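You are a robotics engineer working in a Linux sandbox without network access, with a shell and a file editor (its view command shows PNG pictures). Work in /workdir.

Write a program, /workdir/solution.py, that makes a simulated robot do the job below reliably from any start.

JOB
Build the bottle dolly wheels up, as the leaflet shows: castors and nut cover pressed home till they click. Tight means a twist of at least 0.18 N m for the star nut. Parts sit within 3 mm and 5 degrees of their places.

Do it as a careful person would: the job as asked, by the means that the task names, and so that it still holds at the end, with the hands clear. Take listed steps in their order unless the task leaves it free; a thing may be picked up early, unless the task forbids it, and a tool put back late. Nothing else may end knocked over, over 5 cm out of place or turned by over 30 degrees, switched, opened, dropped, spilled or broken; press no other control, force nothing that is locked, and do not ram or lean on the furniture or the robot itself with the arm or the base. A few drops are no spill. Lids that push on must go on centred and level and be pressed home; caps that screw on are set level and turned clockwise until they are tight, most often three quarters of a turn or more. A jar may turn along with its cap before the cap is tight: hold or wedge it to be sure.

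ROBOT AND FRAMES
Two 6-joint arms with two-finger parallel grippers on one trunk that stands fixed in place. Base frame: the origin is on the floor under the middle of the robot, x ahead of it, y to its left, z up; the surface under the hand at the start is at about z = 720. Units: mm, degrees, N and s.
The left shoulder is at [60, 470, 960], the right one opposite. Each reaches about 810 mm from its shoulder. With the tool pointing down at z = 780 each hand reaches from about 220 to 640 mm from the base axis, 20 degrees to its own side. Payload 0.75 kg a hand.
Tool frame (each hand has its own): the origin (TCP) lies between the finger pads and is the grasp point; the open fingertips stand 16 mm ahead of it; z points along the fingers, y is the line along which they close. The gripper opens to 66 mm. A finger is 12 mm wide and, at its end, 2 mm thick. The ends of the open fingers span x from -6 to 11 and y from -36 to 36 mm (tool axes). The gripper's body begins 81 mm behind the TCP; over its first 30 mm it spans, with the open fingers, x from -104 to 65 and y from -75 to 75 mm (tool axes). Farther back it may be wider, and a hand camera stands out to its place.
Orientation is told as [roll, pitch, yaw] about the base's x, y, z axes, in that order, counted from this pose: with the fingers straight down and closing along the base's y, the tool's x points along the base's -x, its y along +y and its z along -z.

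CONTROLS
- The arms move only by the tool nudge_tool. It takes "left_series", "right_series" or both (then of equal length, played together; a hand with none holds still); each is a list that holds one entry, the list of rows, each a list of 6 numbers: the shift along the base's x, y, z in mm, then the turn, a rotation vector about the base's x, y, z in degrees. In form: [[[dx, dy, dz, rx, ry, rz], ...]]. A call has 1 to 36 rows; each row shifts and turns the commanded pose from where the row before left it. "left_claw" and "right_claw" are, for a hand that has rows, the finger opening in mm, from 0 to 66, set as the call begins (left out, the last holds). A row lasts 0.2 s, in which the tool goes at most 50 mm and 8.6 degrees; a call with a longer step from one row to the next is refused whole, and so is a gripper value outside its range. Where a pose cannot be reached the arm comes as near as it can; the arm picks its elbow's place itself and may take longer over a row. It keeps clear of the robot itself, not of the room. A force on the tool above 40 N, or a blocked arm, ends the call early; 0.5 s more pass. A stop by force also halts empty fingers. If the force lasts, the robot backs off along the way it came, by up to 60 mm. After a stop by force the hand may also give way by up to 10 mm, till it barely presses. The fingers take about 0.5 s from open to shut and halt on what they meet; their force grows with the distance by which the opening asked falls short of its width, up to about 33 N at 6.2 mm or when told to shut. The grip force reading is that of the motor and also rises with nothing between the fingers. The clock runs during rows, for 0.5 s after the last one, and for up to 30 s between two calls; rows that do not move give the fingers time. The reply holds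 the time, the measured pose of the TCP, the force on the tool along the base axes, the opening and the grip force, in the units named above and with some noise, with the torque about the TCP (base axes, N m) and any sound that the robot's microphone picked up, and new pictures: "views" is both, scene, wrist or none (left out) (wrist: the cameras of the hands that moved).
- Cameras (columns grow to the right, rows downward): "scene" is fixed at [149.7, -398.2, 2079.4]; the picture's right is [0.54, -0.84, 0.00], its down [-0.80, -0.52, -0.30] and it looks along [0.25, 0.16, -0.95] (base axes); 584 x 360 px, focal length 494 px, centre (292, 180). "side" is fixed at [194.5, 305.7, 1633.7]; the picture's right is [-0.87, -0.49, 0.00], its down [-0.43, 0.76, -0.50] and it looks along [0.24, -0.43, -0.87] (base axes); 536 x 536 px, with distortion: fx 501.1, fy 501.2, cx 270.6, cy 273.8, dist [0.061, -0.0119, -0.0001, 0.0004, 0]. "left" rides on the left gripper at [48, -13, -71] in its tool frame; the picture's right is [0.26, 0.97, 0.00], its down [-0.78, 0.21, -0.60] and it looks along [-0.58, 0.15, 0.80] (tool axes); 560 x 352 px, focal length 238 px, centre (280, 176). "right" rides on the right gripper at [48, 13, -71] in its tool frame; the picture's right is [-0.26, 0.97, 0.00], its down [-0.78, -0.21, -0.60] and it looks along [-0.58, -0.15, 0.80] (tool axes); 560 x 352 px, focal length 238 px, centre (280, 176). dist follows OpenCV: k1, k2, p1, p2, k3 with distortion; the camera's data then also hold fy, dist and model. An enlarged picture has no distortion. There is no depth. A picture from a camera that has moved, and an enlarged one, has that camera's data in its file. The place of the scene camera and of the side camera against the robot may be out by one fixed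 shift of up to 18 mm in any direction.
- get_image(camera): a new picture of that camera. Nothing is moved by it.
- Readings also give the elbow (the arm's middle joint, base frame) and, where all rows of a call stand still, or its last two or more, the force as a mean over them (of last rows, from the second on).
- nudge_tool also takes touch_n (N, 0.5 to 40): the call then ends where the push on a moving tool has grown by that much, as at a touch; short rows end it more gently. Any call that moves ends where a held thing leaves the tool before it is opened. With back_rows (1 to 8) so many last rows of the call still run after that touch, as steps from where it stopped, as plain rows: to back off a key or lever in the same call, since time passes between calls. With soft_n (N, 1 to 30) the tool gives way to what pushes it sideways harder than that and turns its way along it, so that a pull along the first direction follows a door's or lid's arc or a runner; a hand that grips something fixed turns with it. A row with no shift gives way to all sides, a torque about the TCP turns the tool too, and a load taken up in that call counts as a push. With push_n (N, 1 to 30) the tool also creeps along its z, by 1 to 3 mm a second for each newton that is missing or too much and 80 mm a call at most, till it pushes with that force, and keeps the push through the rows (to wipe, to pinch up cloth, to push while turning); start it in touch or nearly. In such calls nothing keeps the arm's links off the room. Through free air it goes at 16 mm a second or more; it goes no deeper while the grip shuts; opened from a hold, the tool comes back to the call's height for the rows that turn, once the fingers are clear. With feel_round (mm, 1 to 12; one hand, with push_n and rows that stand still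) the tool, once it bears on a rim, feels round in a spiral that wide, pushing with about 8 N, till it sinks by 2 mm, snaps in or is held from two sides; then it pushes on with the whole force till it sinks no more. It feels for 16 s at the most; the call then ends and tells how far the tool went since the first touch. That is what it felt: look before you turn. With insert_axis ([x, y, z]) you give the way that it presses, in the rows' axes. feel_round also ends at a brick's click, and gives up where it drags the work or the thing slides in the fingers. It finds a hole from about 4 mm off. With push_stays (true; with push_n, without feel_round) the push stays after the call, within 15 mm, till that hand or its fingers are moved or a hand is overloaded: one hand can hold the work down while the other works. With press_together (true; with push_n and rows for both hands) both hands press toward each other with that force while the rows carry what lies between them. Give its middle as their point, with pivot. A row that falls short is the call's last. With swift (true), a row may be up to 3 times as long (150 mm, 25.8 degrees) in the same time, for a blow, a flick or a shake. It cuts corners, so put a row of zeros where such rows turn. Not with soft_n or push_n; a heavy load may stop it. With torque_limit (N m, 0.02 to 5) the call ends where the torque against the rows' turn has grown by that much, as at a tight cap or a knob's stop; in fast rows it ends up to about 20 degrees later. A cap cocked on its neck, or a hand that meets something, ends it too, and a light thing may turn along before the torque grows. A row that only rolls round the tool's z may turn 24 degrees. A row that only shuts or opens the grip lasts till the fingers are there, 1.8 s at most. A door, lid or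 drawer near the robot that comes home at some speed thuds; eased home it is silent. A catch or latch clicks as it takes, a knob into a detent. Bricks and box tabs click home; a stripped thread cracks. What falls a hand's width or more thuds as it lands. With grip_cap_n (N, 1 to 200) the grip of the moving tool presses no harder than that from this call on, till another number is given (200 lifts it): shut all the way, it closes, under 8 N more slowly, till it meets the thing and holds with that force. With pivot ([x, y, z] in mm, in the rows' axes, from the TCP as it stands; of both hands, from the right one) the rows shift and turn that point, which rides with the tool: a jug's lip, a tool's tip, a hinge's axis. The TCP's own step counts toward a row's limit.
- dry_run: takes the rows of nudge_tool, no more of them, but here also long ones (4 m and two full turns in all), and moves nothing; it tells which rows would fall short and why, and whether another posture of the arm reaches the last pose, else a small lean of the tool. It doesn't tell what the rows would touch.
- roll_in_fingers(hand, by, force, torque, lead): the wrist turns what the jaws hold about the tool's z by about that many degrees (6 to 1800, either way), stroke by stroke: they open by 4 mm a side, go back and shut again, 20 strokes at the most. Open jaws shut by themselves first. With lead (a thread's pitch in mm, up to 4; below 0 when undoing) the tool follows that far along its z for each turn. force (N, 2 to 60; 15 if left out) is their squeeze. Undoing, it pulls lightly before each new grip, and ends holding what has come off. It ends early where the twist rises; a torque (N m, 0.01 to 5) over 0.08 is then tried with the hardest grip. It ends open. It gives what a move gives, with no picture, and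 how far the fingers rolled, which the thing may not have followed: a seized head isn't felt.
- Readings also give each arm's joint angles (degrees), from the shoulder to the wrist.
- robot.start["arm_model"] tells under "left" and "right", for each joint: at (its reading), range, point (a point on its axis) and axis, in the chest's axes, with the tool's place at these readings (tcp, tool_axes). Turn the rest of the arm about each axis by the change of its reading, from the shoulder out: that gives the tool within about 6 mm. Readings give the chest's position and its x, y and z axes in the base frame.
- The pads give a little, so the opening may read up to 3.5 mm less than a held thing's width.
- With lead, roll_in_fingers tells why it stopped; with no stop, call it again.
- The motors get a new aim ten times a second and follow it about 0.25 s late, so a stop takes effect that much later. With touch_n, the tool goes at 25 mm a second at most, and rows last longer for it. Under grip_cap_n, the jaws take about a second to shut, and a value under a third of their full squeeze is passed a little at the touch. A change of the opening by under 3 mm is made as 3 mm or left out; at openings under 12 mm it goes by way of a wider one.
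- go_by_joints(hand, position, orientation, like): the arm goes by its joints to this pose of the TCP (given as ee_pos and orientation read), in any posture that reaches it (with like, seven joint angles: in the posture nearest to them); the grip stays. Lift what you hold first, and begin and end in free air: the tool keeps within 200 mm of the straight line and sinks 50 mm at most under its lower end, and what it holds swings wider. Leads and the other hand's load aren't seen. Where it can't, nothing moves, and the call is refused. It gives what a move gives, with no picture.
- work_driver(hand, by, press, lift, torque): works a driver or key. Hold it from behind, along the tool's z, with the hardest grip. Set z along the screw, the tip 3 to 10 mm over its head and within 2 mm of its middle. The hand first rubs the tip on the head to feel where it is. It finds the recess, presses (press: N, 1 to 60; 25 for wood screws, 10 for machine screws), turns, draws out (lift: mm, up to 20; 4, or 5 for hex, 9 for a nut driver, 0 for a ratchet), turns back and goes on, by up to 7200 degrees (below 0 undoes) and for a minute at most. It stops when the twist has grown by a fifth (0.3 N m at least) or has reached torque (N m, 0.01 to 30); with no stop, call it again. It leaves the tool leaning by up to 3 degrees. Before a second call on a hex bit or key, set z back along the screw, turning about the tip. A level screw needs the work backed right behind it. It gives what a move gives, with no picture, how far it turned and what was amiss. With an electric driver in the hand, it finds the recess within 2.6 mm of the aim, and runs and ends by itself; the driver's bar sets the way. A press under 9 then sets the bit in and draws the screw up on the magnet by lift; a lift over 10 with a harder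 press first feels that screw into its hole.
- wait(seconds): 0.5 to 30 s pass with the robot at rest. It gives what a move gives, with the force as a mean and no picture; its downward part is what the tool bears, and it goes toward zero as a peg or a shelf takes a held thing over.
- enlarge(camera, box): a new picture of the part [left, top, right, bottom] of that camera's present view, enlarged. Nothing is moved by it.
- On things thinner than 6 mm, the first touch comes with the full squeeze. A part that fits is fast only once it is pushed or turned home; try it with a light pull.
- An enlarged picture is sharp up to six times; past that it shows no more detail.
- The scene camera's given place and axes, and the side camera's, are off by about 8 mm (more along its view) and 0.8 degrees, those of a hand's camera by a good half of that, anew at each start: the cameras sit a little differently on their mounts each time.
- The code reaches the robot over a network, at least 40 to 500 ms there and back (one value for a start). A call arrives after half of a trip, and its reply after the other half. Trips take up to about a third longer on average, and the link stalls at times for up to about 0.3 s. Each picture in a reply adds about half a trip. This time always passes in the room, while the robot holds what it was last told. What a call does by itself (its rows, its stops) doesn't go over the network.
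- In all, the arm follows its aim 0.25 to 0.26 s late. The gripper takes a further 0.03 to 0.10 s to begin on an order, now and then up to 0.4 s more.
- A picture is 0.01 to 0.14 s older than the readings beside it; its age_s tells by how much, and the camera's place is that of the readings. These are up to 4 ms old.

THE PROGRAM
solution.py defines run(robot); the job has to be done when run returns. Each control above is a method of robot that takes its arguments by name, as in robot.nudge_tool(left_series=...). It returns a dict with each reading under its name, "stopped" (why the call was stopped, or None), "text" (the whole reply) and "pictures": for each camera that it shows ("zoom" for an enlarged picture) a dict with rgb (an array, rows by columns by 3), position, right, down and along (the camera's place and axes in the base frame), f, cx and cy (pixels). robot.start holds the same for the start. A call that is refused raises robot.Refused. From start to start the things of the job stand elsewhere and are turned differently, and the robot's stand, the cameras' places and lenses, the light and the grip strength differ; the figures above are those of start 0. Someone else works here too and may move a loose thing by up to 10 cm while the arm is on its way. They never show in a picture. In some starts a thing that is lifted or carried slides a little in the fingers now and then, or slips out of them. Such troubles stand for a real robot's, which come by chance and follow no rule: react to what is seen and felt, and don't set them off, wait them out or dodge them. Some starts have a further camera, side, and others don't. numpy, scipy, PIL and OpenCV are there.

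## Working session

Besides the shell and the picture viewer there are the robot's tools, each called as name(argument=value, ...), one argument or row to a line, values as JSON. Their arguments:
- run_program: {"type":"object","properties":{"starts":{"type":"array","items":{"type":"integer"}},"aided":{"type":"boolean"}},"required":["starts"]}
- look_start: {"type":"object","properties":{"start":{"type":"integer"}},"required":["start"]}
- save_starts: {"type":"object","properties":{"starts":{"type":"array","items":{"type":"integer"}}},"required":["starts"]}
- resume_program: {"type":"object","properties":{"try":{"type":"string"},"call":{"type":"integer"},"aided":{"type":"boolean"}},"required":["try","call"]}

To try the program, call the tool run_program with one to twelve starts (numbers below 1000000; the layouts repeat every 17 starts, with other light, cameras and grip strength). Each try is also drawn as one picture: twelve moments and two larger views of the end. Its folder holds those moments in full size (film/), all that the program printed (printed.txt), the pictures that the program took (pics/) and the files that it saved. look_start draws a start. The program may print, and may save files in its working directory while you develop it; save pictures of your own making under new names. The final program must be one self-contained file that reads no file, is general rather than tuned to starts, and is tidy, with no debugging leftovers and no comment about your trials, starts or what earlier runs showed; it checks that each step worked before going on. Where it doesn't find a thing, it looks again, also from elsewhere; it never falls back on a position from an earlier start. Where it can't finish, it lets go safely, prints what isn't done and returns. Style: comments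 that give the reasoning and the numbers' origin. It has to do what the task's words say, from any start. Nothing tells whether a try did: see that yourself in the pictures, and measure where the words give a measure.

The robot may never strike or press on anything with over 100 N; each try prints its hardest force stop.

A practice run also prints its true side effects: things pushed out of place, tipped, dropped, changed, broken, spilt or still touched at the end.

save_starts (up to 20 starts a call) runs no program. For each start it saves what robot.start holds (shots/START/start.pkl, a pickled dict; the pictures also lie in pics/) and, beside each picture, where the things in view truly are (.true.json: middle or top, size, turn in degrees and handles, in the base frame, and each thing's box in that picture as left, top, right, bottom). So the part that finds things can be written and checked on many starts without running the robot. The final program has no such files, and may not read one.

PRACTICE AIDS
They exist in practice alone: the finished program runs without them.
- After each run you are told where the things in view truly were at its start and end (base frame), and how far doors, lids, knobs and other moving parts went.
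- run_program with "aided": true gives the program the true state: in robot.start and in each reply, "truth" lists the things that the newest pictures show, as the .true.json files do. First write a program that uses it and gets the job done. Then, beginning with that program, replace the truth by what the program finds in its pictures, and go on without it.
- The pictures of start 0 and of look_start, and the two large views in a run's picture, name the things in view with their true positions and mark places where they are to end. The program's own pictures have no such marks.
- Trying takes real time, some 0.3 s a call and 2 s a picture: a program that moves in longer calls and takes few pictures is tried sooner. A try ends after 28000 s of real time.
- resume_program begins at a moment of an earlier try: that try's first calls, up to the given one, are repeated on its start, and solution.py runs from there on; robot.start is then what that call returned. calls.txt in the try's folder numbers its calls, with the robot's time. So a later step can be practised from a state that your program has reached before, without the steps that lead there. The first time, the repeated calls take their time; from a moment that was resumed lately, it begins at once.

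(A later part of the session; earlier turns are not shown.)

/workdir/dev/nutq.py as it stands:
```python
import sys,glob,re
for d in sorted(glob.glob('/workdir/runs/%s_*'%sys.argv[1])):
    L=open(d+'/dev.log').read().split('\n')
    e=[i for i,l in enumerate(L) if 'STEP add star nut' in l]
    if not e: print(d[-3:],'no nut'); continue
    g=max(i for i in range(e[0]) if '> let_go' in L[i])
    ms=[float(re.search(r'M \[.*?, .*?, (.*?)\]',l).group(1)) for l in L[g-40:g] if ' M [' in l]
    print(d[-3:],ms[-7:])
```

View /workdir/view/a.png

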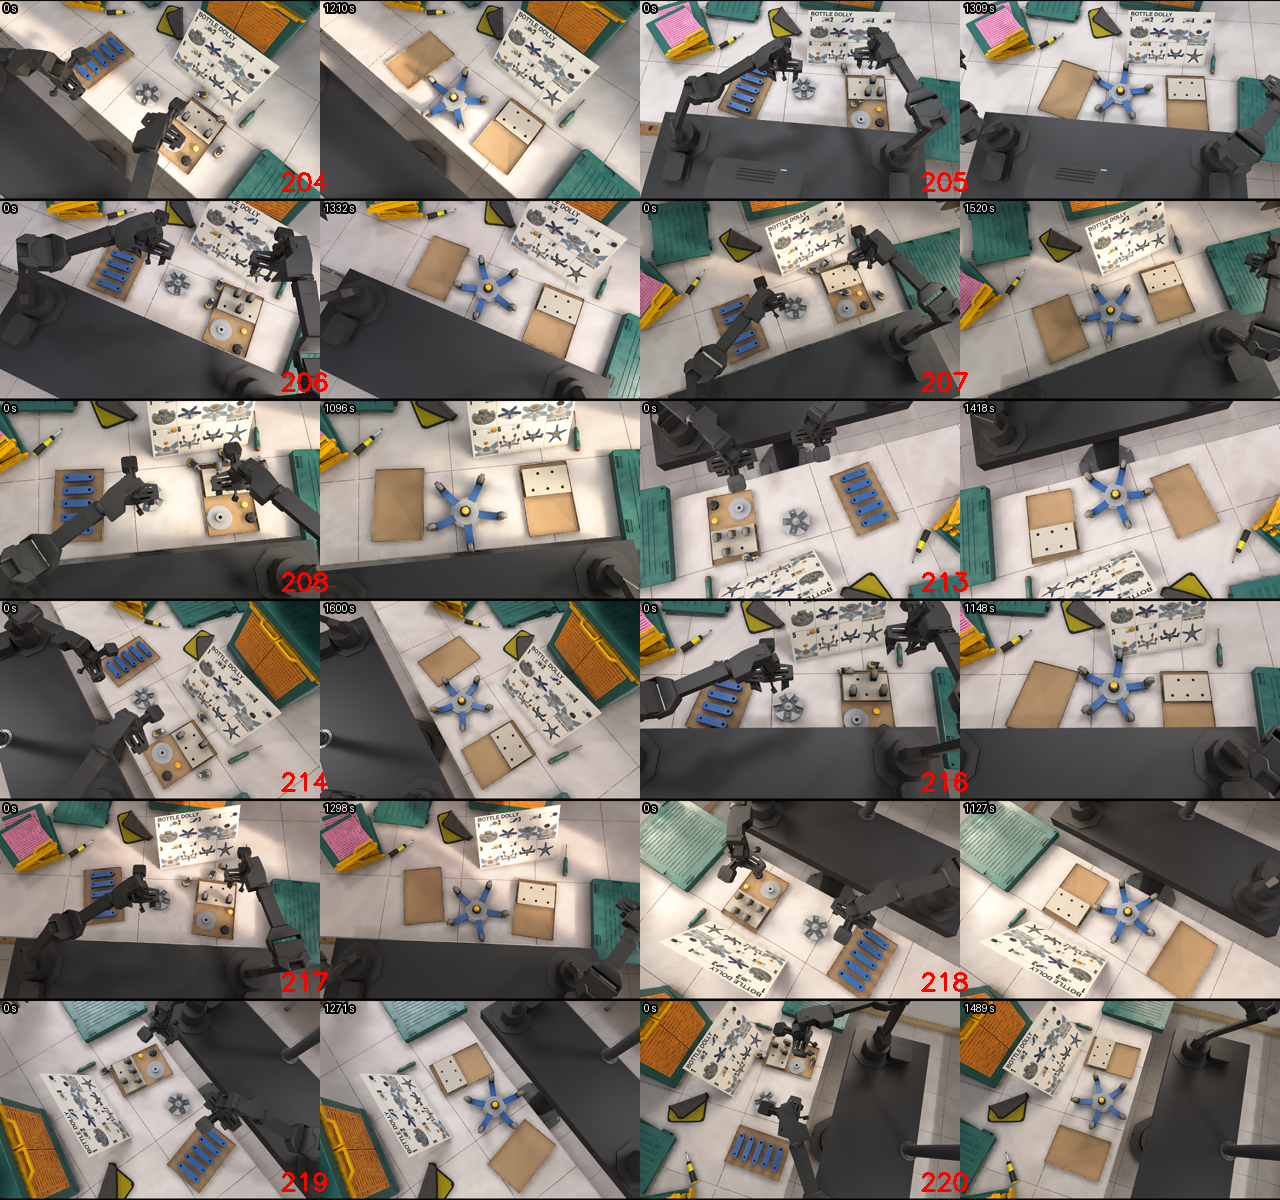

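run_program(
  starts=[209,210,211,212,215,221,222,223,224,231,233,234],
)

```text
start 209: the program ran to its end; ended at 1545 s after 858 calls; force stops 0; side effects: none; picture: runs/067_start209/film.png
truly, at the start (base frame, mm): dolly hub middle [462.0, -37.0, 745.0], turned 20.0 degrees; dolly arm middle [341.0, 169.0, 736.0], turned -73.0 degrees; dolly arm middle [394.0, 185.0, 736.0], turned -73.0 degrees; dolly arm middle [448.0, 201.0, 736.0], turned -73.0 degrees; dolly arm middle [502.0, 217.0, 736.0], turned -73.0 degrees; dolly arm middle [555.0, 233.0, 736.0], turned -73.0 degrees; clamp plate middle [324.0, -252.0, 731.0], turned -98.0 degrees; star nut middle [258.0, -338.0, 734.0], turned 78.0 degrees; nut cover middle [345.0, -356.0, 729.0], turned -98.0 degrees; castor middle [439.0, -246.0, 755.0], turned -8.0 degrees; castor middle [584.0, -279.0, 734.0], turned -85.0 degrees; castor middle [421.0, -369.0, 755.0], turned -8.0 degrees; castor middle [504.0, -286.0, 755.0], turned -8.0 degrees; castor middle [523.0, -350.0, 755.0], turned 145.0 degrees; third castor wheel middle [429.0, -370.0, 778.0], turned to 0.0 degrees (shut 0.0, open 360.0); fourth castor wheel middle [511.0, -287.0, 778.0], turned to 0.0 degrees (shut 0.0, open 360.0)
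truly, at the end (base frame, mm): dolly hub middle [430.0, -48.0, 745.0], turned -92.0 degrees; dolly arm middle [357.0, -99.0, 733.0], turned -145.0 degrees; dolly arm middle [360.0, 6.0, 733.0], turned 142.0 degrees; dolly arm middle [454.0, -134.0, 733.0], turned -75.0 degrees; dolly arm middle [459.0, 36.0, 733.0], turned 72.0 degrees; dolly arm middle [519.0, -50.0, 733.0], turned -1.0 degrees; clamp plate middle [430.0, -48.0, 754.0], turned 22.0 degrees; star nut middle [430.0, -48.0, 772.0], turned -58.0 degrees; nut cover middle [430.0, -48.0, 783.0], turned -23.0 degrees; castor middle [467.0, -184.0, 759.0], turned -74.0 degrees; castor middle [475.0, 85.0, 759.0], turned 70.0 degrees; castor middle [314.0, -129.0, 759.0], turned -146.0 degrees; castor middle [571.0, -51.0, 759.0], turned -1.0 degrees; castor middle [319.0, 38.0, 759.0], turned 141.0 degrees; cabinet top panel middle [334.0, -865.0, 740.0], turned -94.0 degrees
truly, parts that move: third castor wheel turns from 0 (shut) to 360 (open) degrees: 0 at the start, 0 to 0 on the way, 0 at the end; fourth castor wheel turns from 0 (shut) to 360 (open) degrees: 0 at the start, 0 to 0.1 on the way, 0 at the end; first castor wheel turns from 0 (shut) to 360 (open) degrees: -0 at the start, -0.1 to -0 on the way, -0.1 at the end; fifth castor wheel turns from 0 (shut) to 360 (open) degrees: 15.9 at the start, 15.9 to 16.6 on the way, 16.6 at the end; second castor wheel turns from 0 (shut) to 360 (open) degrees: 5.6 at the start, 5.3 to 5.6 on the way, 5.3 at the end
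The dolly is built.

start 210: the program ran to its end; ended at 1099 s after 721 calls; force stops 0; side effects: none; picture: runs/067_start210/film.png
truly, at the start (base frame, mm): dolly hub middle [393.0, -65.0, 745.0], turned 80.0 degrees; dolly arm middle [250.0, 179.0, 736.0], turned -76.0 degrees; dolly arm middle [304.0, 193.0, 736.0], turned -76.0 degrees; dolly arm middle [359.0, 206.0, 736.0], turned -76.0 degrees; dolly arm middle [413.0, 220.0, 736.0], turned -76.0 degrees; dolly arm middle [467.0, 234.0, 736.0], turned -76.0 degrees; clamp plate middle [277.0, -301.0, 731.0], turned -48.0 degrees; star nut middle [238.0, -412.0, 734.0], turned -90.0 degrees; nut cover middle [308.0, -412.0, 729.0], turned -90.0 degrees; castor middle [385.0, -290.0, 755.0], turned 0.0 degrees; castor middle [385.0, -352.0, 755.0], turned 0.0 degrees; castor middle [519.0, -270.0, 741.0], turned 50.0 degrees; castor middle [521.0, -376.0, 738.0], turned -36.0 degrees; castor middle [455.0, -383.0, 755.0], turned 0.0 degrees; second castor wheel middle [393.0, -352.0, 778.0], turned to -0.0 degrees (shut 0.0, open 360.0); first castor wheel middle [393.0, -290.0, 778.0], turned to 0.0 degrees (shut 0.0, open 360.0)
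truly, at the end (base frame, mm): dolly hub middle [367.0, -73.0, 745.0], turned -94.0 degrees; dolly arm middle [400.0, 9.0, 733.0], turned 69.0 degrees; dolly arm middle [300.0, -15.0, 733.0], turned 139.0 degrees; dolly arm middle [292.0, -120.0, 733.0], turned -148.0 degrees; dolly arm middle [456.0, -80.0, 733.0], turned -4.0 degrees; dolly arm middle [389.0, -159.0, 733.0], turned -76.0 degrees; clamp plate middle [367.0, -74.0, 754.0], turned -20.0 degrees; star nut middle [367.0, -73.0, 772.0], turned 52.0 degrees; nut cover middle [367.0, -73.0, 783.0], turned -92.0 degrees; castor middle [402.0, -210.0, 759.0], turned -74.0 degrees; castor middle [248.0, -147.0, 759.0], turned -149.0 degrees; castor middle [261.0, 19.0, 759.0], turned 139.0 degrees; castor middle [419.0, 58.0, 759.0], turned 68.0 degrees; castor middle [508.0, -84.0, 759.0], turned -4.0 degrees; cabinet top panel middle [284.0, -865.0, 740.0], turned -94.0 degrees; loose right pink cabinet door middle [642.0, 677.0, 855.0], turned 132.0 degrees
truly, parts that move: second castor wheel turns from 0 (shut) to 360 (open) degrees: -0 at the start, -0 to 0.4 on the way, 0.4 at the end; first castor wheel turns from 0 (shut) to 360 (open) degrees: 0 at the start, 0 to 0 on the way, -0 at the end; third castor wheel turns from 0 (shut) to 360 (open) degrees: -18.3 at the start, -18.3 to -1.5 on the way, -13.9 at the end; fifth castor wheel turns from 0 (shut) to 360 (open) degrees: 0 at the start, -0.6 to 0 on the way, -0.6 at the end; fourth castor wheel turns from 0 (shut) to 360 (open) degrees: -36.9 at the start, -36.9 to -36.4 on the way, -36.4 at the end
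The dolly is built.

start 211: the program ran to its end; ended at 1189 s after 695 calls; force stops 0; side effects: none; picture: runs/067_start211/film.png
truly, at the start (base frame, mm): dolly hub middle [511.0, -76.0, 745.0], turned -126.0 degrees; dolly arm middle [368.0, 194.0, 736.0], turned -80.0 degrees; dolly arm middle [423.0, 204.0, 736.0], turned -80.0 degrees; dolly arm middle [479.0, 213.0, 736.0], turned -80.0 degrees; dolly arm middle [534.0, 222.0, 736.0], turned -80.0 degrees; dolly arm middle [589.0, 231.0, 736.0], turned -80.0 degrees; clamp plate middle [367.0, -290.0, 731.0], turned -87.0 degrees; star nut middle [336.0, -392.0, 734.0], turned -87.0 degrees; nut cover middle [406.0, -389.0, 729.0], turned -87.0 degrees; castor middle [478.0, -263.0, 755.0], turned 3.0 degrees; castor middle [481.0, -325.0, 755.0], turned 3.0 degrees; castor middle [491.0, -511.0, 734.0], turned 79.0 degrees; castor middle [550.0, -291.0, 755.0], turned 3.0 degrees; castor middle [552.0, -353.0, 755.0], turned 3.0 degrees; first castor wheel middle [486.0, -263.0, 778.0], turned to 0.0 degrees (shut 0.0, open 360.0); second castor wheel middle [489.0, -325.0, 778.0], turned to -0.0 degrees (shut 0.0, open 360.0)
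truly, at the end (base frame, mm): dolly hub middle [405.0, -58.0, 745.0], turned 116.0 degrees; dolly arm middle [446.0, 21.0, 733.0], turned 63.0 degrees; dolly arm middle [344.0, 6.0, 733.0], turned 134.0 degrees; dolly arm middle [417.0, -145.0, 733.0], turned -83.0 degrees; dolly arm middle [493.0, -72.0, 733.0], turned -9.0 degrees; dolly arm middle [326.0, -96.0, 733.0], turned -154.0 degrees; clamp plate middle [406.0, -58.0, 754.0], turned 18.0 degrees; star nut middle [405.0, -58.0, 772.0], turned 120.0 degrees; nut cover middle [405.0, -58.0, 783.0], turned 2.0 degrees; castor middle [423.0, -197.0, 759.0], turned -83.0 degrees; castor middle [307.0, 43.0, 759.0], turned 132.0 degrees; castor middle [470.0, 68.0, 759.0], turned 62.0 degrees; castor middle [279.0, -119.0, 759.0], turned -156.0 degrees; castor middle [545.0, -80.0, 759.0], turned -8.0 degrees; cabinet top panel middle [384.0, -865.0, 740.0], turned -94.0 degrees
truly, parts that move: first castor wheel turns from 0 (shut) to 360 (open) degrees: 0 at the start, 0 to 0 on the way, 0 at the end; second castor wheel turns from 0 (shut) to 360 (open) degrees: -0 at the start, -0 to -0 on the way, 0 at the end; third castor wheel turns from 0 (shut) to 360 (open) degrees: 0 at the start, -0.5 to 0 on the way, -0.5 at the end; fourth castor wheel turns from 0 (shut) to 360 (open) degrees: 0 at the start, 0 to 0 on the way, 0 at the end; fifth castor wheel turns from 0 (shut) to 360 (open) degrees: 0 at the start, 0 to 0 on the way, 0 at the end
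The dolly is built.

start 212: the program ran to its end; ended at 1129 s after 734 calls; force stops 0; side effects: none; picture: runs/067_start212/film.png
truly, at the start (base frame, mm): dolly hub middle [383.0, -90.0, 745.0], turned 98.0 degrees; dolly arm middle [333.0, 319.0, 736.0], turned -108.0 degrees; dolly arm middle [386.0, 302.0, 736.0], turned -108.0 degrees; dolly arm middle [439.0, 285.0, 736.0], turned -108.0 degrees; dolly arm middle [493.0, 268.0, 736.0], turned -108.0 degrees; dolly arm middle [546.0, 250.0, 736.0], turned -108.0 degrees; clamp plate middle [332.0, -311.0, 731.0], turned -91.0 degrees; star nut middle [296.0, -411.0, 734.0], turned -91.0 degrees; nut cover middle [394.0, -424.0, 729.0], turned 103.0 degrees; castor middle [445.0, -290.0, 755.0], turned -1.0 degrees; castor middle [445.0, -352.0, 755.0], turned -1.0 degrees; castor middle [444.0, -414.0, 755.0], turned -1.0 degrees; castor middle [544.0, -273.0, 755.0], turned -176.0 degrees; castor middle [514.0, -384.0, 755.0], turned -1.0 degrees; third castor wheel middle [451.0, -415.0, 778.0], turned to 0.0 degrees (shut 0.0, open 360.0); second castor wheel middle [452.0, -353.0, 778.0], turned to 0.0 degrees (shut 0.0, open 360.0)
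truly, at the end (base frame, mm): dolly hub middle [369.0, -4.0, 745.0], turned 92.0 degrees; dolly arm middle [443.0, -53.0, 733.0], turned -33.0 degrees; dolly arm middle [439.0, 52.0, 733.0], turned 40.0 degrees; dolly arm middle [338.0, 79.0, 733.0], turned 111.0 degrees; dolly arm middle [281.0, -7.0, 733.0], turned -178.0 degrees; dolly arm middle [344.0, -89.0, 733.0], turned -107.0 degrees; clamp plate middle [369.0, -3.0, 754.0], turned 81.0 degrees; star nut middle [369.0, -4.0, 772.0], turned -113.0 degrees; nut cover middle [369.0, -4.0, 783.0], turned -54.0 degrees; castor middle [479.0, 85.0, 759.0], turned 40.0 degrees; castor middle [229.0, -9.0, 759.0], turned -177.0 degrees; castor middle [330.0, -138.0, 759.0], turned -106.0 degrees; castor middle [319.0, 128.0, 759.0], turned 116.0 degrees; castor middle [487.0, -81.0, 759.0], turned -32.0 degrees; cabinet top panel middle [334.0, -865.0, 740.0], turned -94.0 degrees
truly, parts that move: third castor wheel turns from 0 (shut) to 360 (open) degrees: 0 at the start, 0 to 0.6 on the way, 0.6 at the end; second castor wheel turns from 0 (shut) to 360 (open) degrees: 0 at the start, 0 to 0 on the way, -0 at the end; first castor wheel turns from 0 (shut) to 360 (open) degrees: 0 at the start, 0 to 0.1 on the way, 0.1 at the end; fourth castor wheel turns from 0 (shut) to 360 (open) degrees: 0.3 at the start, 0.3 to 1 on the way, 0.9 at the end; fifth castor wheel turns from 0 (shut) to 360 (open) degrees: -0 at the start, -0 to -0 on the way, 0 at the end
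The dolly is built.

start 215: the program ran to its end; ended at 1267 s after 696 calls; force stops 0; side effects: none; picture: runs/067_start215/film.png
truly, at the start (base frame, mm): dolly hub middle [529.0, 5.0, 745.0], turned -128.0 degrees; dolly arm middle [400.0, 242.0, 736.0], turned -91.0 degrees; dolly arm middle [456.0, 241.0, 736.0], turned -91.0 degrees; dolly arm middle [512.0, 240.0, 736.0], turned -91.0 degrees; dolly arm middle [568.0, 239.0, 736.0], turned -91.0 degrees; dolly arm middle [624.0, 238.0, 736.0], turned -91.0 degrees; clamp plate middle [397.0, -300.0, 731.0], turned -90.0 degrees; star nut middle [363.0, -401.0, 734.0], turned -90.0 degrees; nut cover middle [432.0, -400.0, 729.0], turned -90.0 degrees; castor middle [509.0, -278.0, 755.0], turned 0.0 degrees; castor middle [510.0, -340.0, 755.0], turned 0.0 degrees; castor middle [510.0, -402.0, 755.0], turned 0.0 degrees; castor middle [579.0, -308.0, 755.0], turned 0.0 degrees; castor middle [638.0, -365.0, 739.0], turned 18.0 degrees; first castor wheel middle [517.0, -277.0, 778.0], turned to 0.0 degrees (shut 0.0, open 360.0); second castor wheel middle [517.0, -339.0, 778.0], turned to 0.0 degrees (shut 0.0, open 360.0)
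truly, at the end (base frame, mm): dolly hub middle [428.0, -52.0, 745.0], turned -100.0 degrees; dolly arm middle [440.0, -139.0, 733.0], turned -82.0 degrees; dolly arm middle [515.0, -66.0, 733.0], turned -9.0 degrees; dolly arm middle [366.0, 12.0, 733.0], turned 134.0 degrees; dolly arm middle [469.0, 27.0, 733.0], turned 63.0 degrees; dolly arm middle [348.0, -91.0, 733.0], turned -153.0 degrees; clamp plate middle [427.0, -52.0, 754.0], turned 91.0 degrees; star nut middle [428.0, -52.0, 772.0], turned -166.0 degrees; nut cover middle [428.0, -52.0, 783.0], turned 110.0 degrees; castor middle [447.0, -191.0, 759.0], turned -82.0 degrees; castor middle [302.0, -114.0, 759.0], turned -155.0 degrees; castor middle [492.0, 73.0, 759.0], turned 64.0 degrees; castor middle [566.0, -74.0, 759.0], turned -8.0 degrees; castor middle [330.0, 50.0, 759.0], turned 136.0 degrees; cabinet top panel middle [434.0, -865.0, 740.0], turned -94.0 degrees
truly, parts that move: first castor wheel turns from 0 (shut) to 360 (open) degrees: 0 at the start, 0 to 0 on the way, 0 at the end; second castor wheel turns from 0 (shut) to 360 (open) degrees: 0 at the start, 0 to 0 on the way, -0 at the end; fourth castor wheel turns from 0 (shut) to 360 (open) degrees: 0 at the start, 0 to 0 on the way, -0 at the end; third castor wheel turns from 0 (shut) to 360 (open) degrees: -0 at the start, -0 to -0 on the way, 0 at the end; fifth castor wheel turns from 0 (shut) to 360 (open) degrees: 13.5 at the start, 4.2 to 13.5 on the way, 5.2 at the end
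The dolly is built.

start 221: the program ran to its end; ended at 1689 s after 964 calls; force stops 0; side effects: none; picture: runs/067_start221/film.png
truly, at the start (base frame, mm): dolly hub middle [528.0, -112.0, 745.0], turned -108.0 degrees; dolly arm middle [408.0, 231.0, 736.0], turned -97.0 degrees; dolly arm middle [464.0, 225.0, 736.0], turned -97.0 degrees; dolly arm middle [520.0, 218.0, 736.0], turned -97.0 degrees; dolly arm middle [575.0, 212.0, 736.0], turned -97.0 degrees; dolly arm middle [631.0, 205.0, 736.0], turned -97.0 degrees; clamp plate middle [430.0, -355.0, 731.0], turned -90.0 degrees; star nut middle [395.0, -455.0, 734.0], turned -90.0 degrees; nut cover middle [465.0, -455.0, 729.0], turned -90.0 degrees; castor middle [543.0, -333.0, 755.0], turned 0.0 degrees; castor middle [530.0, -545.0, 734.0], turned -107.0 degrees; castor middle [543.0, -457.0, 755.0], turned 0.0 degrees; castor middle [693.0, -314.0, 734.0], turned -131.0 degrees; castor middle [640.0, -463.0, 755.0], turned 155.0 degrees; third castor wheel middle [550.0, -457.0, 778.0], turned to 0.0 degrees (shut 0.0, open 360.0); first castor wheel middle [550.0, -333.0, 778.0], turned to -0.0 degrees (shut 0.0, open 360.0)
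truly, at the end (base frame, mm): dolly hub middle [463.0, -74.0, 745.0], turned -77.0 degrees; dolly arm middle [549.0, -53.0, 733.0], turned 14.0 degrees; dolly arm middle [381.0, -40.0, 733.0], turned 158.0 degrees; dolly arm middle [470.0, 14.0, 733.0], turned 86.0 degrees; dolly arm middle [508.0, -150.0, 733.0], turned -60.0 degrees; dolly arm middle [405.0, -142.0, 733.0], turned -130.0 degrees; clamp plate middle [463.0, -74.0, 754.0], turned 99.0 degrees; star nut middle [463.0, -74.0, 772.0], turned 154.0 degrees; nut cover middle [463.0, -74.0, 783.0], turned 63.0 degrees; castor middle [372.0, -181.0, 759.0], turned -129.0 degrees; castor middle [332.0, -21.0, 759.0], turned 158.0 degrees; castor middle [599.0, -41.0, 759.0], turned 16.0 degrees; castor middle [474.0, 66.0, 759.0], turned 83.0 degrees; castor middle [534.0, -195.0, 759.0], turned -62.0 degrees
truly, parts that move: third castor wheel turns from 0 (shut) to 360 (open) degrees: 0 at the start, -0.3 to 0 on the way, -0.3 at the end; first castor wheel turns from 0 (shut) to 360 (open) degrees: -0 at the start, -0.1 to -0 on the way, -0.1 at the end; second castor wheel turns from 0 (shut) to 360 (open) degrees: 0 at the start, 0 to 2.2 on the way, 2.2 at the end; fourth castor wheel turns from 0 (shut) to 360 (open) degrees: -18.9 at the start, -18.9 to -18.2 on the way, -18.2 at the end; right pink door pivot pin slides from 0 (shut) to 8 (open) mm: -0 at the start, -0 to -0 on the way, -0 at the end; fifth castor wheel turns from 0 (shut) to 360 (open) degrees: -0.1 at the start, -0.1 to 2.2 on the way, 2.2 at the end
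The dolly is built.

start 222: the program ran to its end; ended at 1248 s after 762 calls; force stops 0; side effects: none; picture: runs/067_start222/film.png
truly, at the start (base frame, mm): dolly hub middle [400.0, -39.0, 745.0], turned 170.0 degrees; dolly arm middle [264.0, 284.0, 736.0], turned -105.0 degrees; dolly arm middle [318.0, 270.0, 736.0], turned -105.0 degrees; dolly arm middle [372.0, 255.0, 736.0], turned -105.0 degrees; dolly arm middle [426.0, 240.0, 736.0], turned -105.0 degrees; dolly arm middle [480.0, 226.0, 736.0], turned -105.0 degrees; clamp plate middle [254.0, -341.0, 731.0], turned -93.0 degrees; star nut middle [248.0, -438.0, 734.0], turned -86.0 degrees; nut cover middle [318.0, -434.0, 729.0], turned -86.0 degrees; castor middle [524.0, -253.0, 736.0], turned 48.0 degrees; castor middle [392.0, -369.0, 755.0], turned 4.0 degrees; castor middle [396.0, -431.0, 755.0], turned 4.0 degrees; castor middle [343.0, -324.0, 738.0], turned -170.0 degrees; castor middle [464.0, -395.0, 755.0], turned 4.0 degrees; second castor wheel middle [399.0, -368.0, 778.0], turned to -0.0 degrees (shut 0.0, open 360.0); fifth castor wheel middle [471.0, -395.0, 778.0], turned to -0.0 degrees (shut 0.0, open 360.0)
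truly, at the end (base frame, mm): dolly hub middle [371.0, -19.0, 745.0], turned -23.0 degrees; dolly arm middle [405.0, 62.0, 733.0], turned 68.0 degrees; dolly arm middle [295.0, -64.0, 733.0], turned -150.0 degrees; dolly arm middle [305.0, 40.0, 733.0], turned 137.0 degrees; dolly arm middle [460.0, -27.0, 733.0], turned -4.0 degrees; dolly arm middle [391.0, -106.0, 733.0], turned -76.0 degrees; clamp plate middle [371.0, -20.0, 754.0], turned -85.0 degrees; star nut middle [371.0, -19.0, 772.0], turned 61.0 degrees; nut cover middle [371.0, -19.0, 783.0], turned -96.0 degrees; castor middle [512.0, -30.0, 759.0], turned -4.0 degrees; castor middle [250.0, -90.0, 759.0], turned -149.0 degrees; castor middle [425.0, 110.0, 759.0], turned 67.0 degrees; castor middle [267.0, 75.0, 759.0], turned 139.0 degrees; castor middle [404.0, -156.0, 759.0], turned -75.0 degrees; cabinet top panel middle [284.0, -865.0, 740.0], turned -94.0 degrees; loose right pink cabinet door middle [642.0, 677.0, 855.0], turned 132.0 degrees
truly, parts that move: second castor wheel turns from 0 (shut) to 360 (open) degrees: -0 at the start, -0 to 0.1 on the way, 0.1 at the end; fifth castor wheel turns from 0 (shut) to 360 (open) degrees: -0 at the start, -0 to -0 on the way, 0 at the end; third castor wheel turns from 0 (shut) to 360 (open) degrees: -0 at the start, -0.2 to -0 on the way, -0.2 at the end; first castor wheel turns from 0 (shut) to 360 (open) degrees: 2.8 at the start, -1 to 2.8 on the way, 0.5 at the end; fourth castor wheel turns from 0 (shut) to 360 (open) degrees: 0 at the start, -2.4 to 1.3 on the way, -1.8 at the end
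The dolly is built.

start 223: the program ran to its end; ended at 1073 s after 659 calls; force stops 0; side effects: none; picture: runs/067_start223/film.png
truly, at the start (base frame, mm): dolly hub middle [412.0, -33.0, 745.0], turned 179.0 degrees; dolly arm middle [266.0, 270.0, 736.0], turned -89.0 degrees; dolly arm middle [322.0, 271.0, 736.0], turned -89.0 degrees; dolly arm middle [378.0, 272.0, 736.0], turned -89.0 degrees; dolly arm middle [434.0, 273.0, 736.0], turned -89.0 degrees; dolly arm middle [490.0, 275.0, 736.0], turned -89.0 degrees; clamp plate middle [280.0, -305.0, 731.0], turned -90.0 degrees; star nut middle [227.0, -404.0, 734.0], turned 84.0 degrees; nut cover middle [315.0, -405.0, 729.0], turned -90.0 degrees; castor middle [388.0, -214.0, 734.0], turned -117.0 degrees; castor middle [393.0, -345.0, 755.0], turned 0.0 degrees; castor middle [495.0, -225.0, 737.0], turned -102.0 degrees; castor middle [463.0, -314.0, 755.0], turned 0.0 degrees; castor middle [463.0, -376.0, 755.0], turned 0.0 degrees; fifth castor wheel middle [470.0, -376.0, 778.0], turned to -0.0 degrees (shut 0.0, open 360.0); second castor wheel middle [400.0, -345.0, 778.0], turned to -0.0 degrees (shut 0.0, open 360.0)
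truly, at the end (base frame, mm): dolly hub middle [367.0, -3.0, 745.0], turned 20.0 degrees; dolly arm middle [278.0, -6.0, 733.0], turned -179.0 degrees; dolly arm middle [337.0, 81.0, 733.0], turned 109.0 degrees; dolly arm middle [436.0, 52.0, 733.0], turned 39.0 degrees; dolly arm middle [341.0, -88.0, 733.0], turned -107.0 degrees; dolly arm middle [441.0, -52.0, 733.0], turned -33.0 degrees; clamp plate middle [367.0, -3.0, 754.0], turned -56.0 degrees; star nut middle [367.0, -3.0, 772.0], turned -84.0 degrees; nut cover middle [367.0, -3.0, 783.0], turned 19.0 degrees; castor middle [320.0, 130.0, 759.0], turned 108.0 degrees; castor middle [326.0, -137.0, 759.0], turned -106.0 degrees; castor middle [477.0, 85.0, 759.0], turned 37.0 degrees; castor middle [485.0, -80.0, 759.0], turned -31.0 degrees; castor middle [226.0, -7.0, 759.0], turned -179.0 degrees; cabinet top panel middle [284.0, -865.0, 740.0], turned -94.0 degrees; loose right pink cabinet door middle [642.0, 677.0, 855.0], turned 132.0 degrees
truly, parts that move: fifth castor wheel turns from 0 (shut) to 360 (open) degrees: -0 at the start, -0 to -0 on the way, 0 at the end; second castor wheel turns from 0 (shut) to 360 (open) degrees: -0 at the start, -0 to -0 on the way, 0 at the end; third castor wheel turns from 0 (shut) to 360 (open) degrees: -2.9 at the start, -4.9 to -2.7 on the way, -4.7 at the end; fourth castor wheel turns from 0 (shut) to 360 (open) degrees: -0 at the start, -0 to 0.1 on the way, 0.1 at the end; first castor wheel turns from 0 (shut) to 360 (open) degrees: 0 at the start, -1.2 to 0 on the way, -1.2 at the end
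The dolly is built.

start 224: the program ran to its end; ended at 1295 s after 796 calls; force stops 0; side effects: none; picture: runs/067_start224/film.png
truly, at the start (base frame, mm): dolly hub middle [405.0, -58.0, 745.0], turned 77.0 degrees; dolly arm middle [285.0, 234.0, 736.0], turned -86.0 degrees; dolly arm middle [341.0, 238.0, 736.0], turned -86.0 degrees; dolly arm middle [397.0, 242.0, 736.0], turned -86.0 degrees; dolly arm middle [452.0, 247.0, 736.0], turned -86.0 degrees; dolly arm middle [508.0, 251.0, 736.0], turned -86.0 degrees; clamp plate middle [309.0, -308.0, 731.0], turned -8.0 degrees; star nut middle [295.0, -405.0, 734.0], turned -90.0 degrees; nut cover middle [365.0, -405.0, 729.0], turned -90.0 degrees; castor middle [394.0, -324.0, 738.0], turned -34.0 degrees; castor middle [593.0, -304.0, 735.0], turned 114.0 degrees; castor middle [328.0, -495.0, 734.0], turned 141.0 degrees; castor middle [563.0, -226.0, 736.0], turned 137.0 degrees; castor middle [541.0, -418.0, 755.0], turned 154.0 degrees; first castor wheel middle [387.0, -347.0, 738.0], turned to 0.0 degrees (shut 0.0, open 360.0); castor tray middle [405.0, -345.0, 732.0], turned -90.0 degrees
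truly, at the end (base frame, mm): dolly hub middle [370.0, -30.0, 745.0], turned 105.0 degrees; dolly arm middle [366.0, -119.0, 733.0], turned -93.0 degrees; dolly arm middle [454.0, -60.0, 733.0], turned -19.0 degrees; dolly arm middle [425.0, 40.0, 733.0], turned 53.0 degrees; dolly arm middle [285.0, -55.0, 733.0], turned -164.0 degrees; dolly arm middle [321.0, 44.0, 733.0], turned 124.0 degrees; clamp plate middle [371.0, -30.0, 754.0], turned -175.0 degrees; star nut middle [370.0, -30.0, 772.0], turned -97.0 degrees; nut cover middle [370.0, -30.0, 783.0], turned 105.0 degrees; castor middle [456.0, 81.0, 759.0], turned 52.0 degrees; castor middle [503.0, -78.0, 759.0], turned -17.0 degrees; castor middle [363.0, -171.0, 759.0], turned -94.0 degrees; castor middle [235.0, -69.0, 759.0], turned -164.0 degrees; castor middle [292.0, 87.0, 759.0], turned 128.0 degrees; cabinet top panel middle [334.0, -865.0, 740.0], turned -94.0 degrees
truly, parts that move: first castor wheel turns from 0 (shut) to 360 (open) degrees: 0 at the start, -6 to 0 on the way, -4.8 at the end; third castor wheel turns from 0 (shut) to 360 (open) degrees: -4.2 at the start, -4.2 to -3.6 on the way, -3.6 at the end; fourth castor wheel turns from 0 (shut) to 360 (open) degrees: 3.1 at the start, 2.6 to 3.1 on the way, 2.6 at the end; second castor wheel turns from 0 (shut) to 360 (open) degrees: 23.4 at the start, 23.4 to 23.7 on the way, 23.7 at the end; fifth castor wheel turns from 0 (shut) to 360 (open) degrees: -0.4 at the start, -0.6 to -0.4 on the way, -0.6 at the end
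The dolly is built.

start 231: the program ran to its end; ended at 1476 s after 919 calls; force stops 0; side effects: none; picture: runs/067_start231/film.png
truly, at the start (base frame, mm): dolly hub middle [444.0, -104.0, 745.0], turned 32.0 degrees; dolly arm middle [381.0, 135.0, 736.0], turned -81.0 degrees; dolly arm middle [436.0, 143.0, 736.0], turned -81.0 degrees; dolly arm middle [492.0, 152.0, 736.0], turned -81.0 degrees; dolly arm middle [547.0, 160.0, 736.0], turned -81.0 degrees; dolly arm middle [602.0, 169.0, 736.0], turned -81.0 degrees; clamp plate middle [380.0, -405.0, 731.0], turned -90.0 degrees; star nut middle [345.0, -505.0, 734.0], turned -90.0 degrees; nut cover middle [413.0, -492.0, 729.0], turned 71.0 degrees; castor middle [493.0, -383.0, 755.0], turned 0.0 degrees; castor middle [424.0, -309.0, 734.0], turned -113.0 degrees; castor middle [489.0, -586.0, 734.0], turned 52.0 degrees; castor middle [654.0, -367.0, 734.0], turned 13.0 degrees; castor middle [563.0, -476.0, 755.0], turned 0.0 degrees; first castor wheel middle [500.0, -383.0, 778.0], turned to 0.0 degrees (shut 0.0, open 360.0); fifth castor wheel middle [570.0, -476.0, 778.0], turned to 0.0 degrees (shut 0.0, open 360.0)
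truly, at the end (base frame, mm): dolly hub middle [426.0, -125.0, 745.0], turned -134.0 degrees; dolly arm middle [504.0, -82.0, 733.0], turned 29.0 degrees; dolly arm middle [490.0, -187.0, 733.0], turned -45.0 degrees; dolly arm middle [410.0, -37.0, 733.0], turned 101.0 degrees; dolly arm middle [338.0, -112.0, 733.0], turned 172.0 degrees; dolly arm middle [387.0, -205.0, 733.0], turned -117.0 degrees; clamp plate middle [427.0, -125.0, 754.0], turned 96.0 degrees; star nut middle [426.0, -125.0, 772.0], turned -159.0 degrees; nut cover middle [426.0, -125.0, 783.0], turned -133.0 degrees; castor middle [526.0, -224.0, 759.0], turned -45.0 degrees; castor middle [287.0, -105.0, 759.0], turned 171.0 degrees; castor middle [399.0, 13.0, 759.0], turned 100.0 degrees; castor middle [364.0, -251.0, 759.0], turned -117.0 degrees; castor middle [549.0, -57.0, 759.0], turned 31.0 degrees
truly, parts that move: first castor wheel turns from 0 (shut) to 360 (open) degrees: 0 at the start, 0 to 0 on the way, -0 at the end; fifth castor wheel turns from 0 (shut) to 360 (open) degrees: 0 at the start, 0 to 0 on the way, 0 at the end; third castor wheel turns from 0 (shut) to 360 (open) degrees: 0 at the start, -3.6 to 0 on the way, -3.6 at the end; second castor wheel turns from 0 (shut) to 360 (open) degrees: 0 at the start, -0.5 to 0 on the way, -0.3 at the end; fourth castor wheel turns from 0 (shut) to 360 (open) degrees: -30 at the start, -30 to -29.4 on the way, -29.4 at the end
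The dolly is built.

start 233: the program ran to its end; ended at 1380 s after 849 calls; force stops 0; side effects: none; picture: runs/067_start233/film.png
truly, at the start (base frame, mm): dolly hub middle [290.0, -71.0, 745.0], turned -131.0 degrees; dolly arm middle [229.0, 232.0, 736.0], turned -106.0 degrees; dolly arm middle [282.0, 217.0, 736.0], turned -106.0 degrees; dolly arm middle [336.0, 201.0, 736.0], turned -106.0 degrees; dolly arm middle [390.0, 185.0, 736.0], turned -106.0 degrees; dolly arm middle [444.0, 170.0, 736.0], turned -106.0 degrees; clamp plate middle [234.0, -345.0, 731.0], turned -3.0 degrees; star nut middle [195.0, -455.0, 734.0], turned -90.0 degrees; nut cover middle [271.0, -430.0, 729.0], turned -60.0 degrees; castor middle [343.0, -333.0, 755.0], turned 0.0 degrees; castor middle [477.0, -456.0, 737.0], turned 157.0 degrees; castor middle [343.0, -457.0, 755.0], turned 0.0 degrees; castor middle [451.0, -307.0, 745.0], turned -50.0 degrees; castor middle [413.0, -426.0, 755.0], turned 0.0 degrees; third castor wheel middle [350.0, -457.0, 778.0], turned to -0.0 degrees (shut 0.0, open 360.0); first castor wheel middle [350.0, -333.0, 778.0], turned to -0.0 degrees (shut 0.0, open 360.0)
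truly, at the end (base frame, mm): dolly hub middle [364.0, -89.0, 745.0], turned -102.0 degrees; dolly arm middle [374.0, -177.0, 733.0], turned -83.0 degrees; dolly arm middle [451.0, -106.0, 733.0], turned -11.0 degrees; dolly arm middle [408.0, -12.0, 733.0], turned 60.0 degrees; dolly arm middle [282.0, -125.0, 733.0], turned -156.0 degrees; dolly arm middle [304.0, -24.0, 733.0], turned 133.0 degrees; clamp plate middle [364.0, -89.0, 754.0], turned -144.0 degrees; star nut middle [364.0, -89.0, 772.0], turned -19.0 degrees; nut cover middle [364.0, -89.0, 783.0], turned 176.0 degrees; castor middle [380.0, -229.0, 759.0], turned -84.0 degrees; castor middle [235.0, -146.0, 759.0], turned -157.0 degrees; castor middle [502.0, -115.0, 759.0], turned -13.0 degrees; castor middle [433.0, 33.0, 759.0], turned 59.0 degrees; castor middle [268.0, 14.0, 759.0], turned 134.0 degrees; loose right pink cabinet door middle [592.0, 627.0, 855.0], turned 132.0 degrees; castor tray middle [296.0, -404.0, 732.0], turned -88.0 degrees
truly, parts that move: third castor wheel turns from 0 (shut) to 360 (open) degrees: -0 at the start, -0 to 0.1 on the way, 0.1 at the end; first castor wheel turns from 0 (shut) to 360 (open) degrees: -0 at the start, -78.5 to 22.2 on the way, 19.3 at the end; fifth castor wheel turns from 0 (shut) to 360 (open) degrees: -0 at the start, -0 to 0.3 on the way, 0.3 at the end; fourth castor wheel turns from 0 (shut) to 360 (open) degrees: -5.3 at the start, -5.3 to -4.2 on the way, -4.5 at the end; second castor wheel turns from 0 (shut) to 360 (open) degrees: -10.2 at the start, -16.3 to -10.2 on the way, -12.8 at the end
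The dolly is built.

start 234: the program ran to its end; ended at 1428 s after 777 calls; force stops 0; side effects: none; picture: runs/067_start234/film.png
truly, at the start (base frame, mm): dolly hub middle [432.0, -49.0, 745.0], turned 16.0 degrees; dolly arm middle [334.0, 228.0, 736.0], turned -82.0 degrees; dolly arm middle [389.0, 236.0, 736.0], turned -82.0 degrees; dolly arm middle [445.0, 245.0, 736.0], turned -82.0 degrees; dolly arm middle [500.0, 253.0, 736.0], turned -82.0 degrees; dolly arm middle [555.0, 261.0, 736.0], turned -82.0 degrees; clamp plate middle [327.0, -296.0, 731.0], turned -96.0 degrees; star nut middle [281.0, -391.0, 734.0], turned -96.0 degrees; nut cover middle [376.0, -421.0, 729.0], turned -105.0 degrees; castor middle [441.0, -286.0, 755.0], turned -6.0 degrees; castor middle [541.0, -206.0, 734.0], turned -155.0 degrees; castor middle [428.0, -409.0, 755.0], turned -6.0 degrees; castor middle [579.0, -327.0, 734.0], turned 33.0 degrees; castor middle [625.0, -407.0, 735.0], turned 80.0 degrees; third castor wheel middle [435.0, -410.0, 778.0], turned to -0.0 degrees (shut 0.0, open 360.0); first castor wheel middle [448.0, -287.0, 778.0], turned to -0.0 degrees (shut 0.0, open 360.0)
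truly, at the end (base frame, mm): dolly hub middle [361.0, -38.0, 745.0], turned 32.0 degrees; dolly arm middle [355.0, -127.0, 733.0], turned -94.0 degrees; dolly arm middle [443.0, -71.0, 733.0], turned -22.0 degrees; dolly arm middle [417.0, 30.0, 733.0], turned 51.0 degrees; dolly arm middle [314.0, 37.0, 733.0], turned 122.0 degrees; dolly arm middle [275.0, -61.0, 733.0], turned -165.0 degrees; clamp plate middle [361.0, -38.0, 754.0], turned 156.0 degrees; star nut middle [361.0, -38.0, 772.0], turned -154.0 degrees; nut cover middle [361.0, -38.0, 783.0], turned -6.0 degrees; castor middle [287.0, 81.0, 759.0], turned 123.0 degrees; castor middle [352.0, -178.0, 759.0], turned -95.0 degrees; castor middle [491.0, -90.0, 759.0], turned -22.0 degrees; castor middle [450.0, 71.0, 759.0], turned 50.0 degrees; castor middle [225.0, -74.0, 759.0], turned -166.0 degrees; cabinet top panel middle [334.0, -865.0, 740.0], turned -94.0 degrees
truly, parts that move: third castor wheel turns from 0 (shut) to 360 (open) degrees: -0 at the start, -0.7 to -0 on the way, -0.7 at the end; first castor wheel turns from 0 (shut) to 360 (open) degrees: -0 at the start, -0 to 0.1 on the way, 0.1 at the end; second castor wheel turns from 0 (shut) to 360 (open) degrees: 0 at the start, 0 to 0.7 on the way, 0.6 at the end; fourth castor wheel turns from 0 (shut) to 360 (open) degrees: -6.7 at the start, -6.7 to -6 on the way, -6.3 at the end; fifth castor wheel turns from 0 (shut) to 360 (open) degrees: 41.4 at the start, 41.4 to 44.1 on the way, 43.6 at the end
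The dolly is built.
```

```bash
cd /workdir
cp solution.py /tmp/solution_final_066.py; cmp solution.py runs/066_start204/solution.py && cmp solution.py runs/067_start234/solution.py && echo same file
python3 - <<'E'
import glob,cv2,numpy as np
rows=[]
for d in sorted(glob.glob('runs/067_*')):
    f=cv2.imread(d+'/film.png'); a=np.hstack([f[0:200,0:320],f[400:600,960:1280]]).copy()
    cv2.putText(a,d[-3:],(280,190),0,0.8,(0,0,255),2); rows.append(a)
cv2.imwrite('view/a.png',np.vstack([np.hstack(rows[i:i+2]) for i in range(0,12,2)]))
E
grep -n '#\|"""' solution.py | grep -i 'start [0-9]\|trial\|earlier\|layout\|run [0-9]\|debug\|TODO' ; python3 dev/nutq.py 062 | cut -c1-170; ls runs/067_start233/film runs/067_start233/pics | head -30; ls runs/067_start233/pics | wc -l
```

```text
same file
171 [0.07, 0.11, 0.13, 0.12, 0.13, 0.23, 0.54]
175 [0.07, 0.06, 0.08, 0.07, 0.34, 0.18, 0.55]
177 [0.06, 0.06, 0.05, 0.11, 0.04, 0.2, 0.57]
178 [0.11, 0.09, 0.1, 0.11, 0.11, 0.26, 0.49]
184 [0.11, 0.1, 0.09, 0.08, 0.06, 0.19, 0.55]
187 [0.11, 0.16, 0.12, 0.16, 0.13, 0.2, 0.52]
190 [0.14, 0.11, 0.07, 0.27, 0.28, 0.23, 0.54]
191 [0.1, 0.11, 0.09, 0.12, 0.23, 0.42, 0.4]
196 [0.07, 0.13, 0.13, 0.1, 0.11, 0.11, 0.48]
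197 [0.09, 0.07, 0.09, 0.09, 0.07, 0.26, 0.45]
199 [0.03, 0.1, 0.09, 0.23, 0.3, 0.41, 0.45]
203 [0.12, 0.08, 0.13, 0.11, 0.28, 0.42, 0.48]
runs/067_start233/film:
00_0s.png
01_45s.png
02_97s.png
03_149s.png
04_210s.png
05_328s.png
06_459s.png
07_706s.png
08_827s.png
09_966s.png
10_1193s.png
11_1380s.png

runs/067_start233/pics:
000_left.json
000_left.png
000_right.json
000_right.png
000_scene.json
000_scene.png
000_side.json
000_side.png
004_zoom.json
004_zoom.png
005_zoom.json
005_zoom.png
006_zoom.json
006_zoom.png
009_zoom.json
654
```

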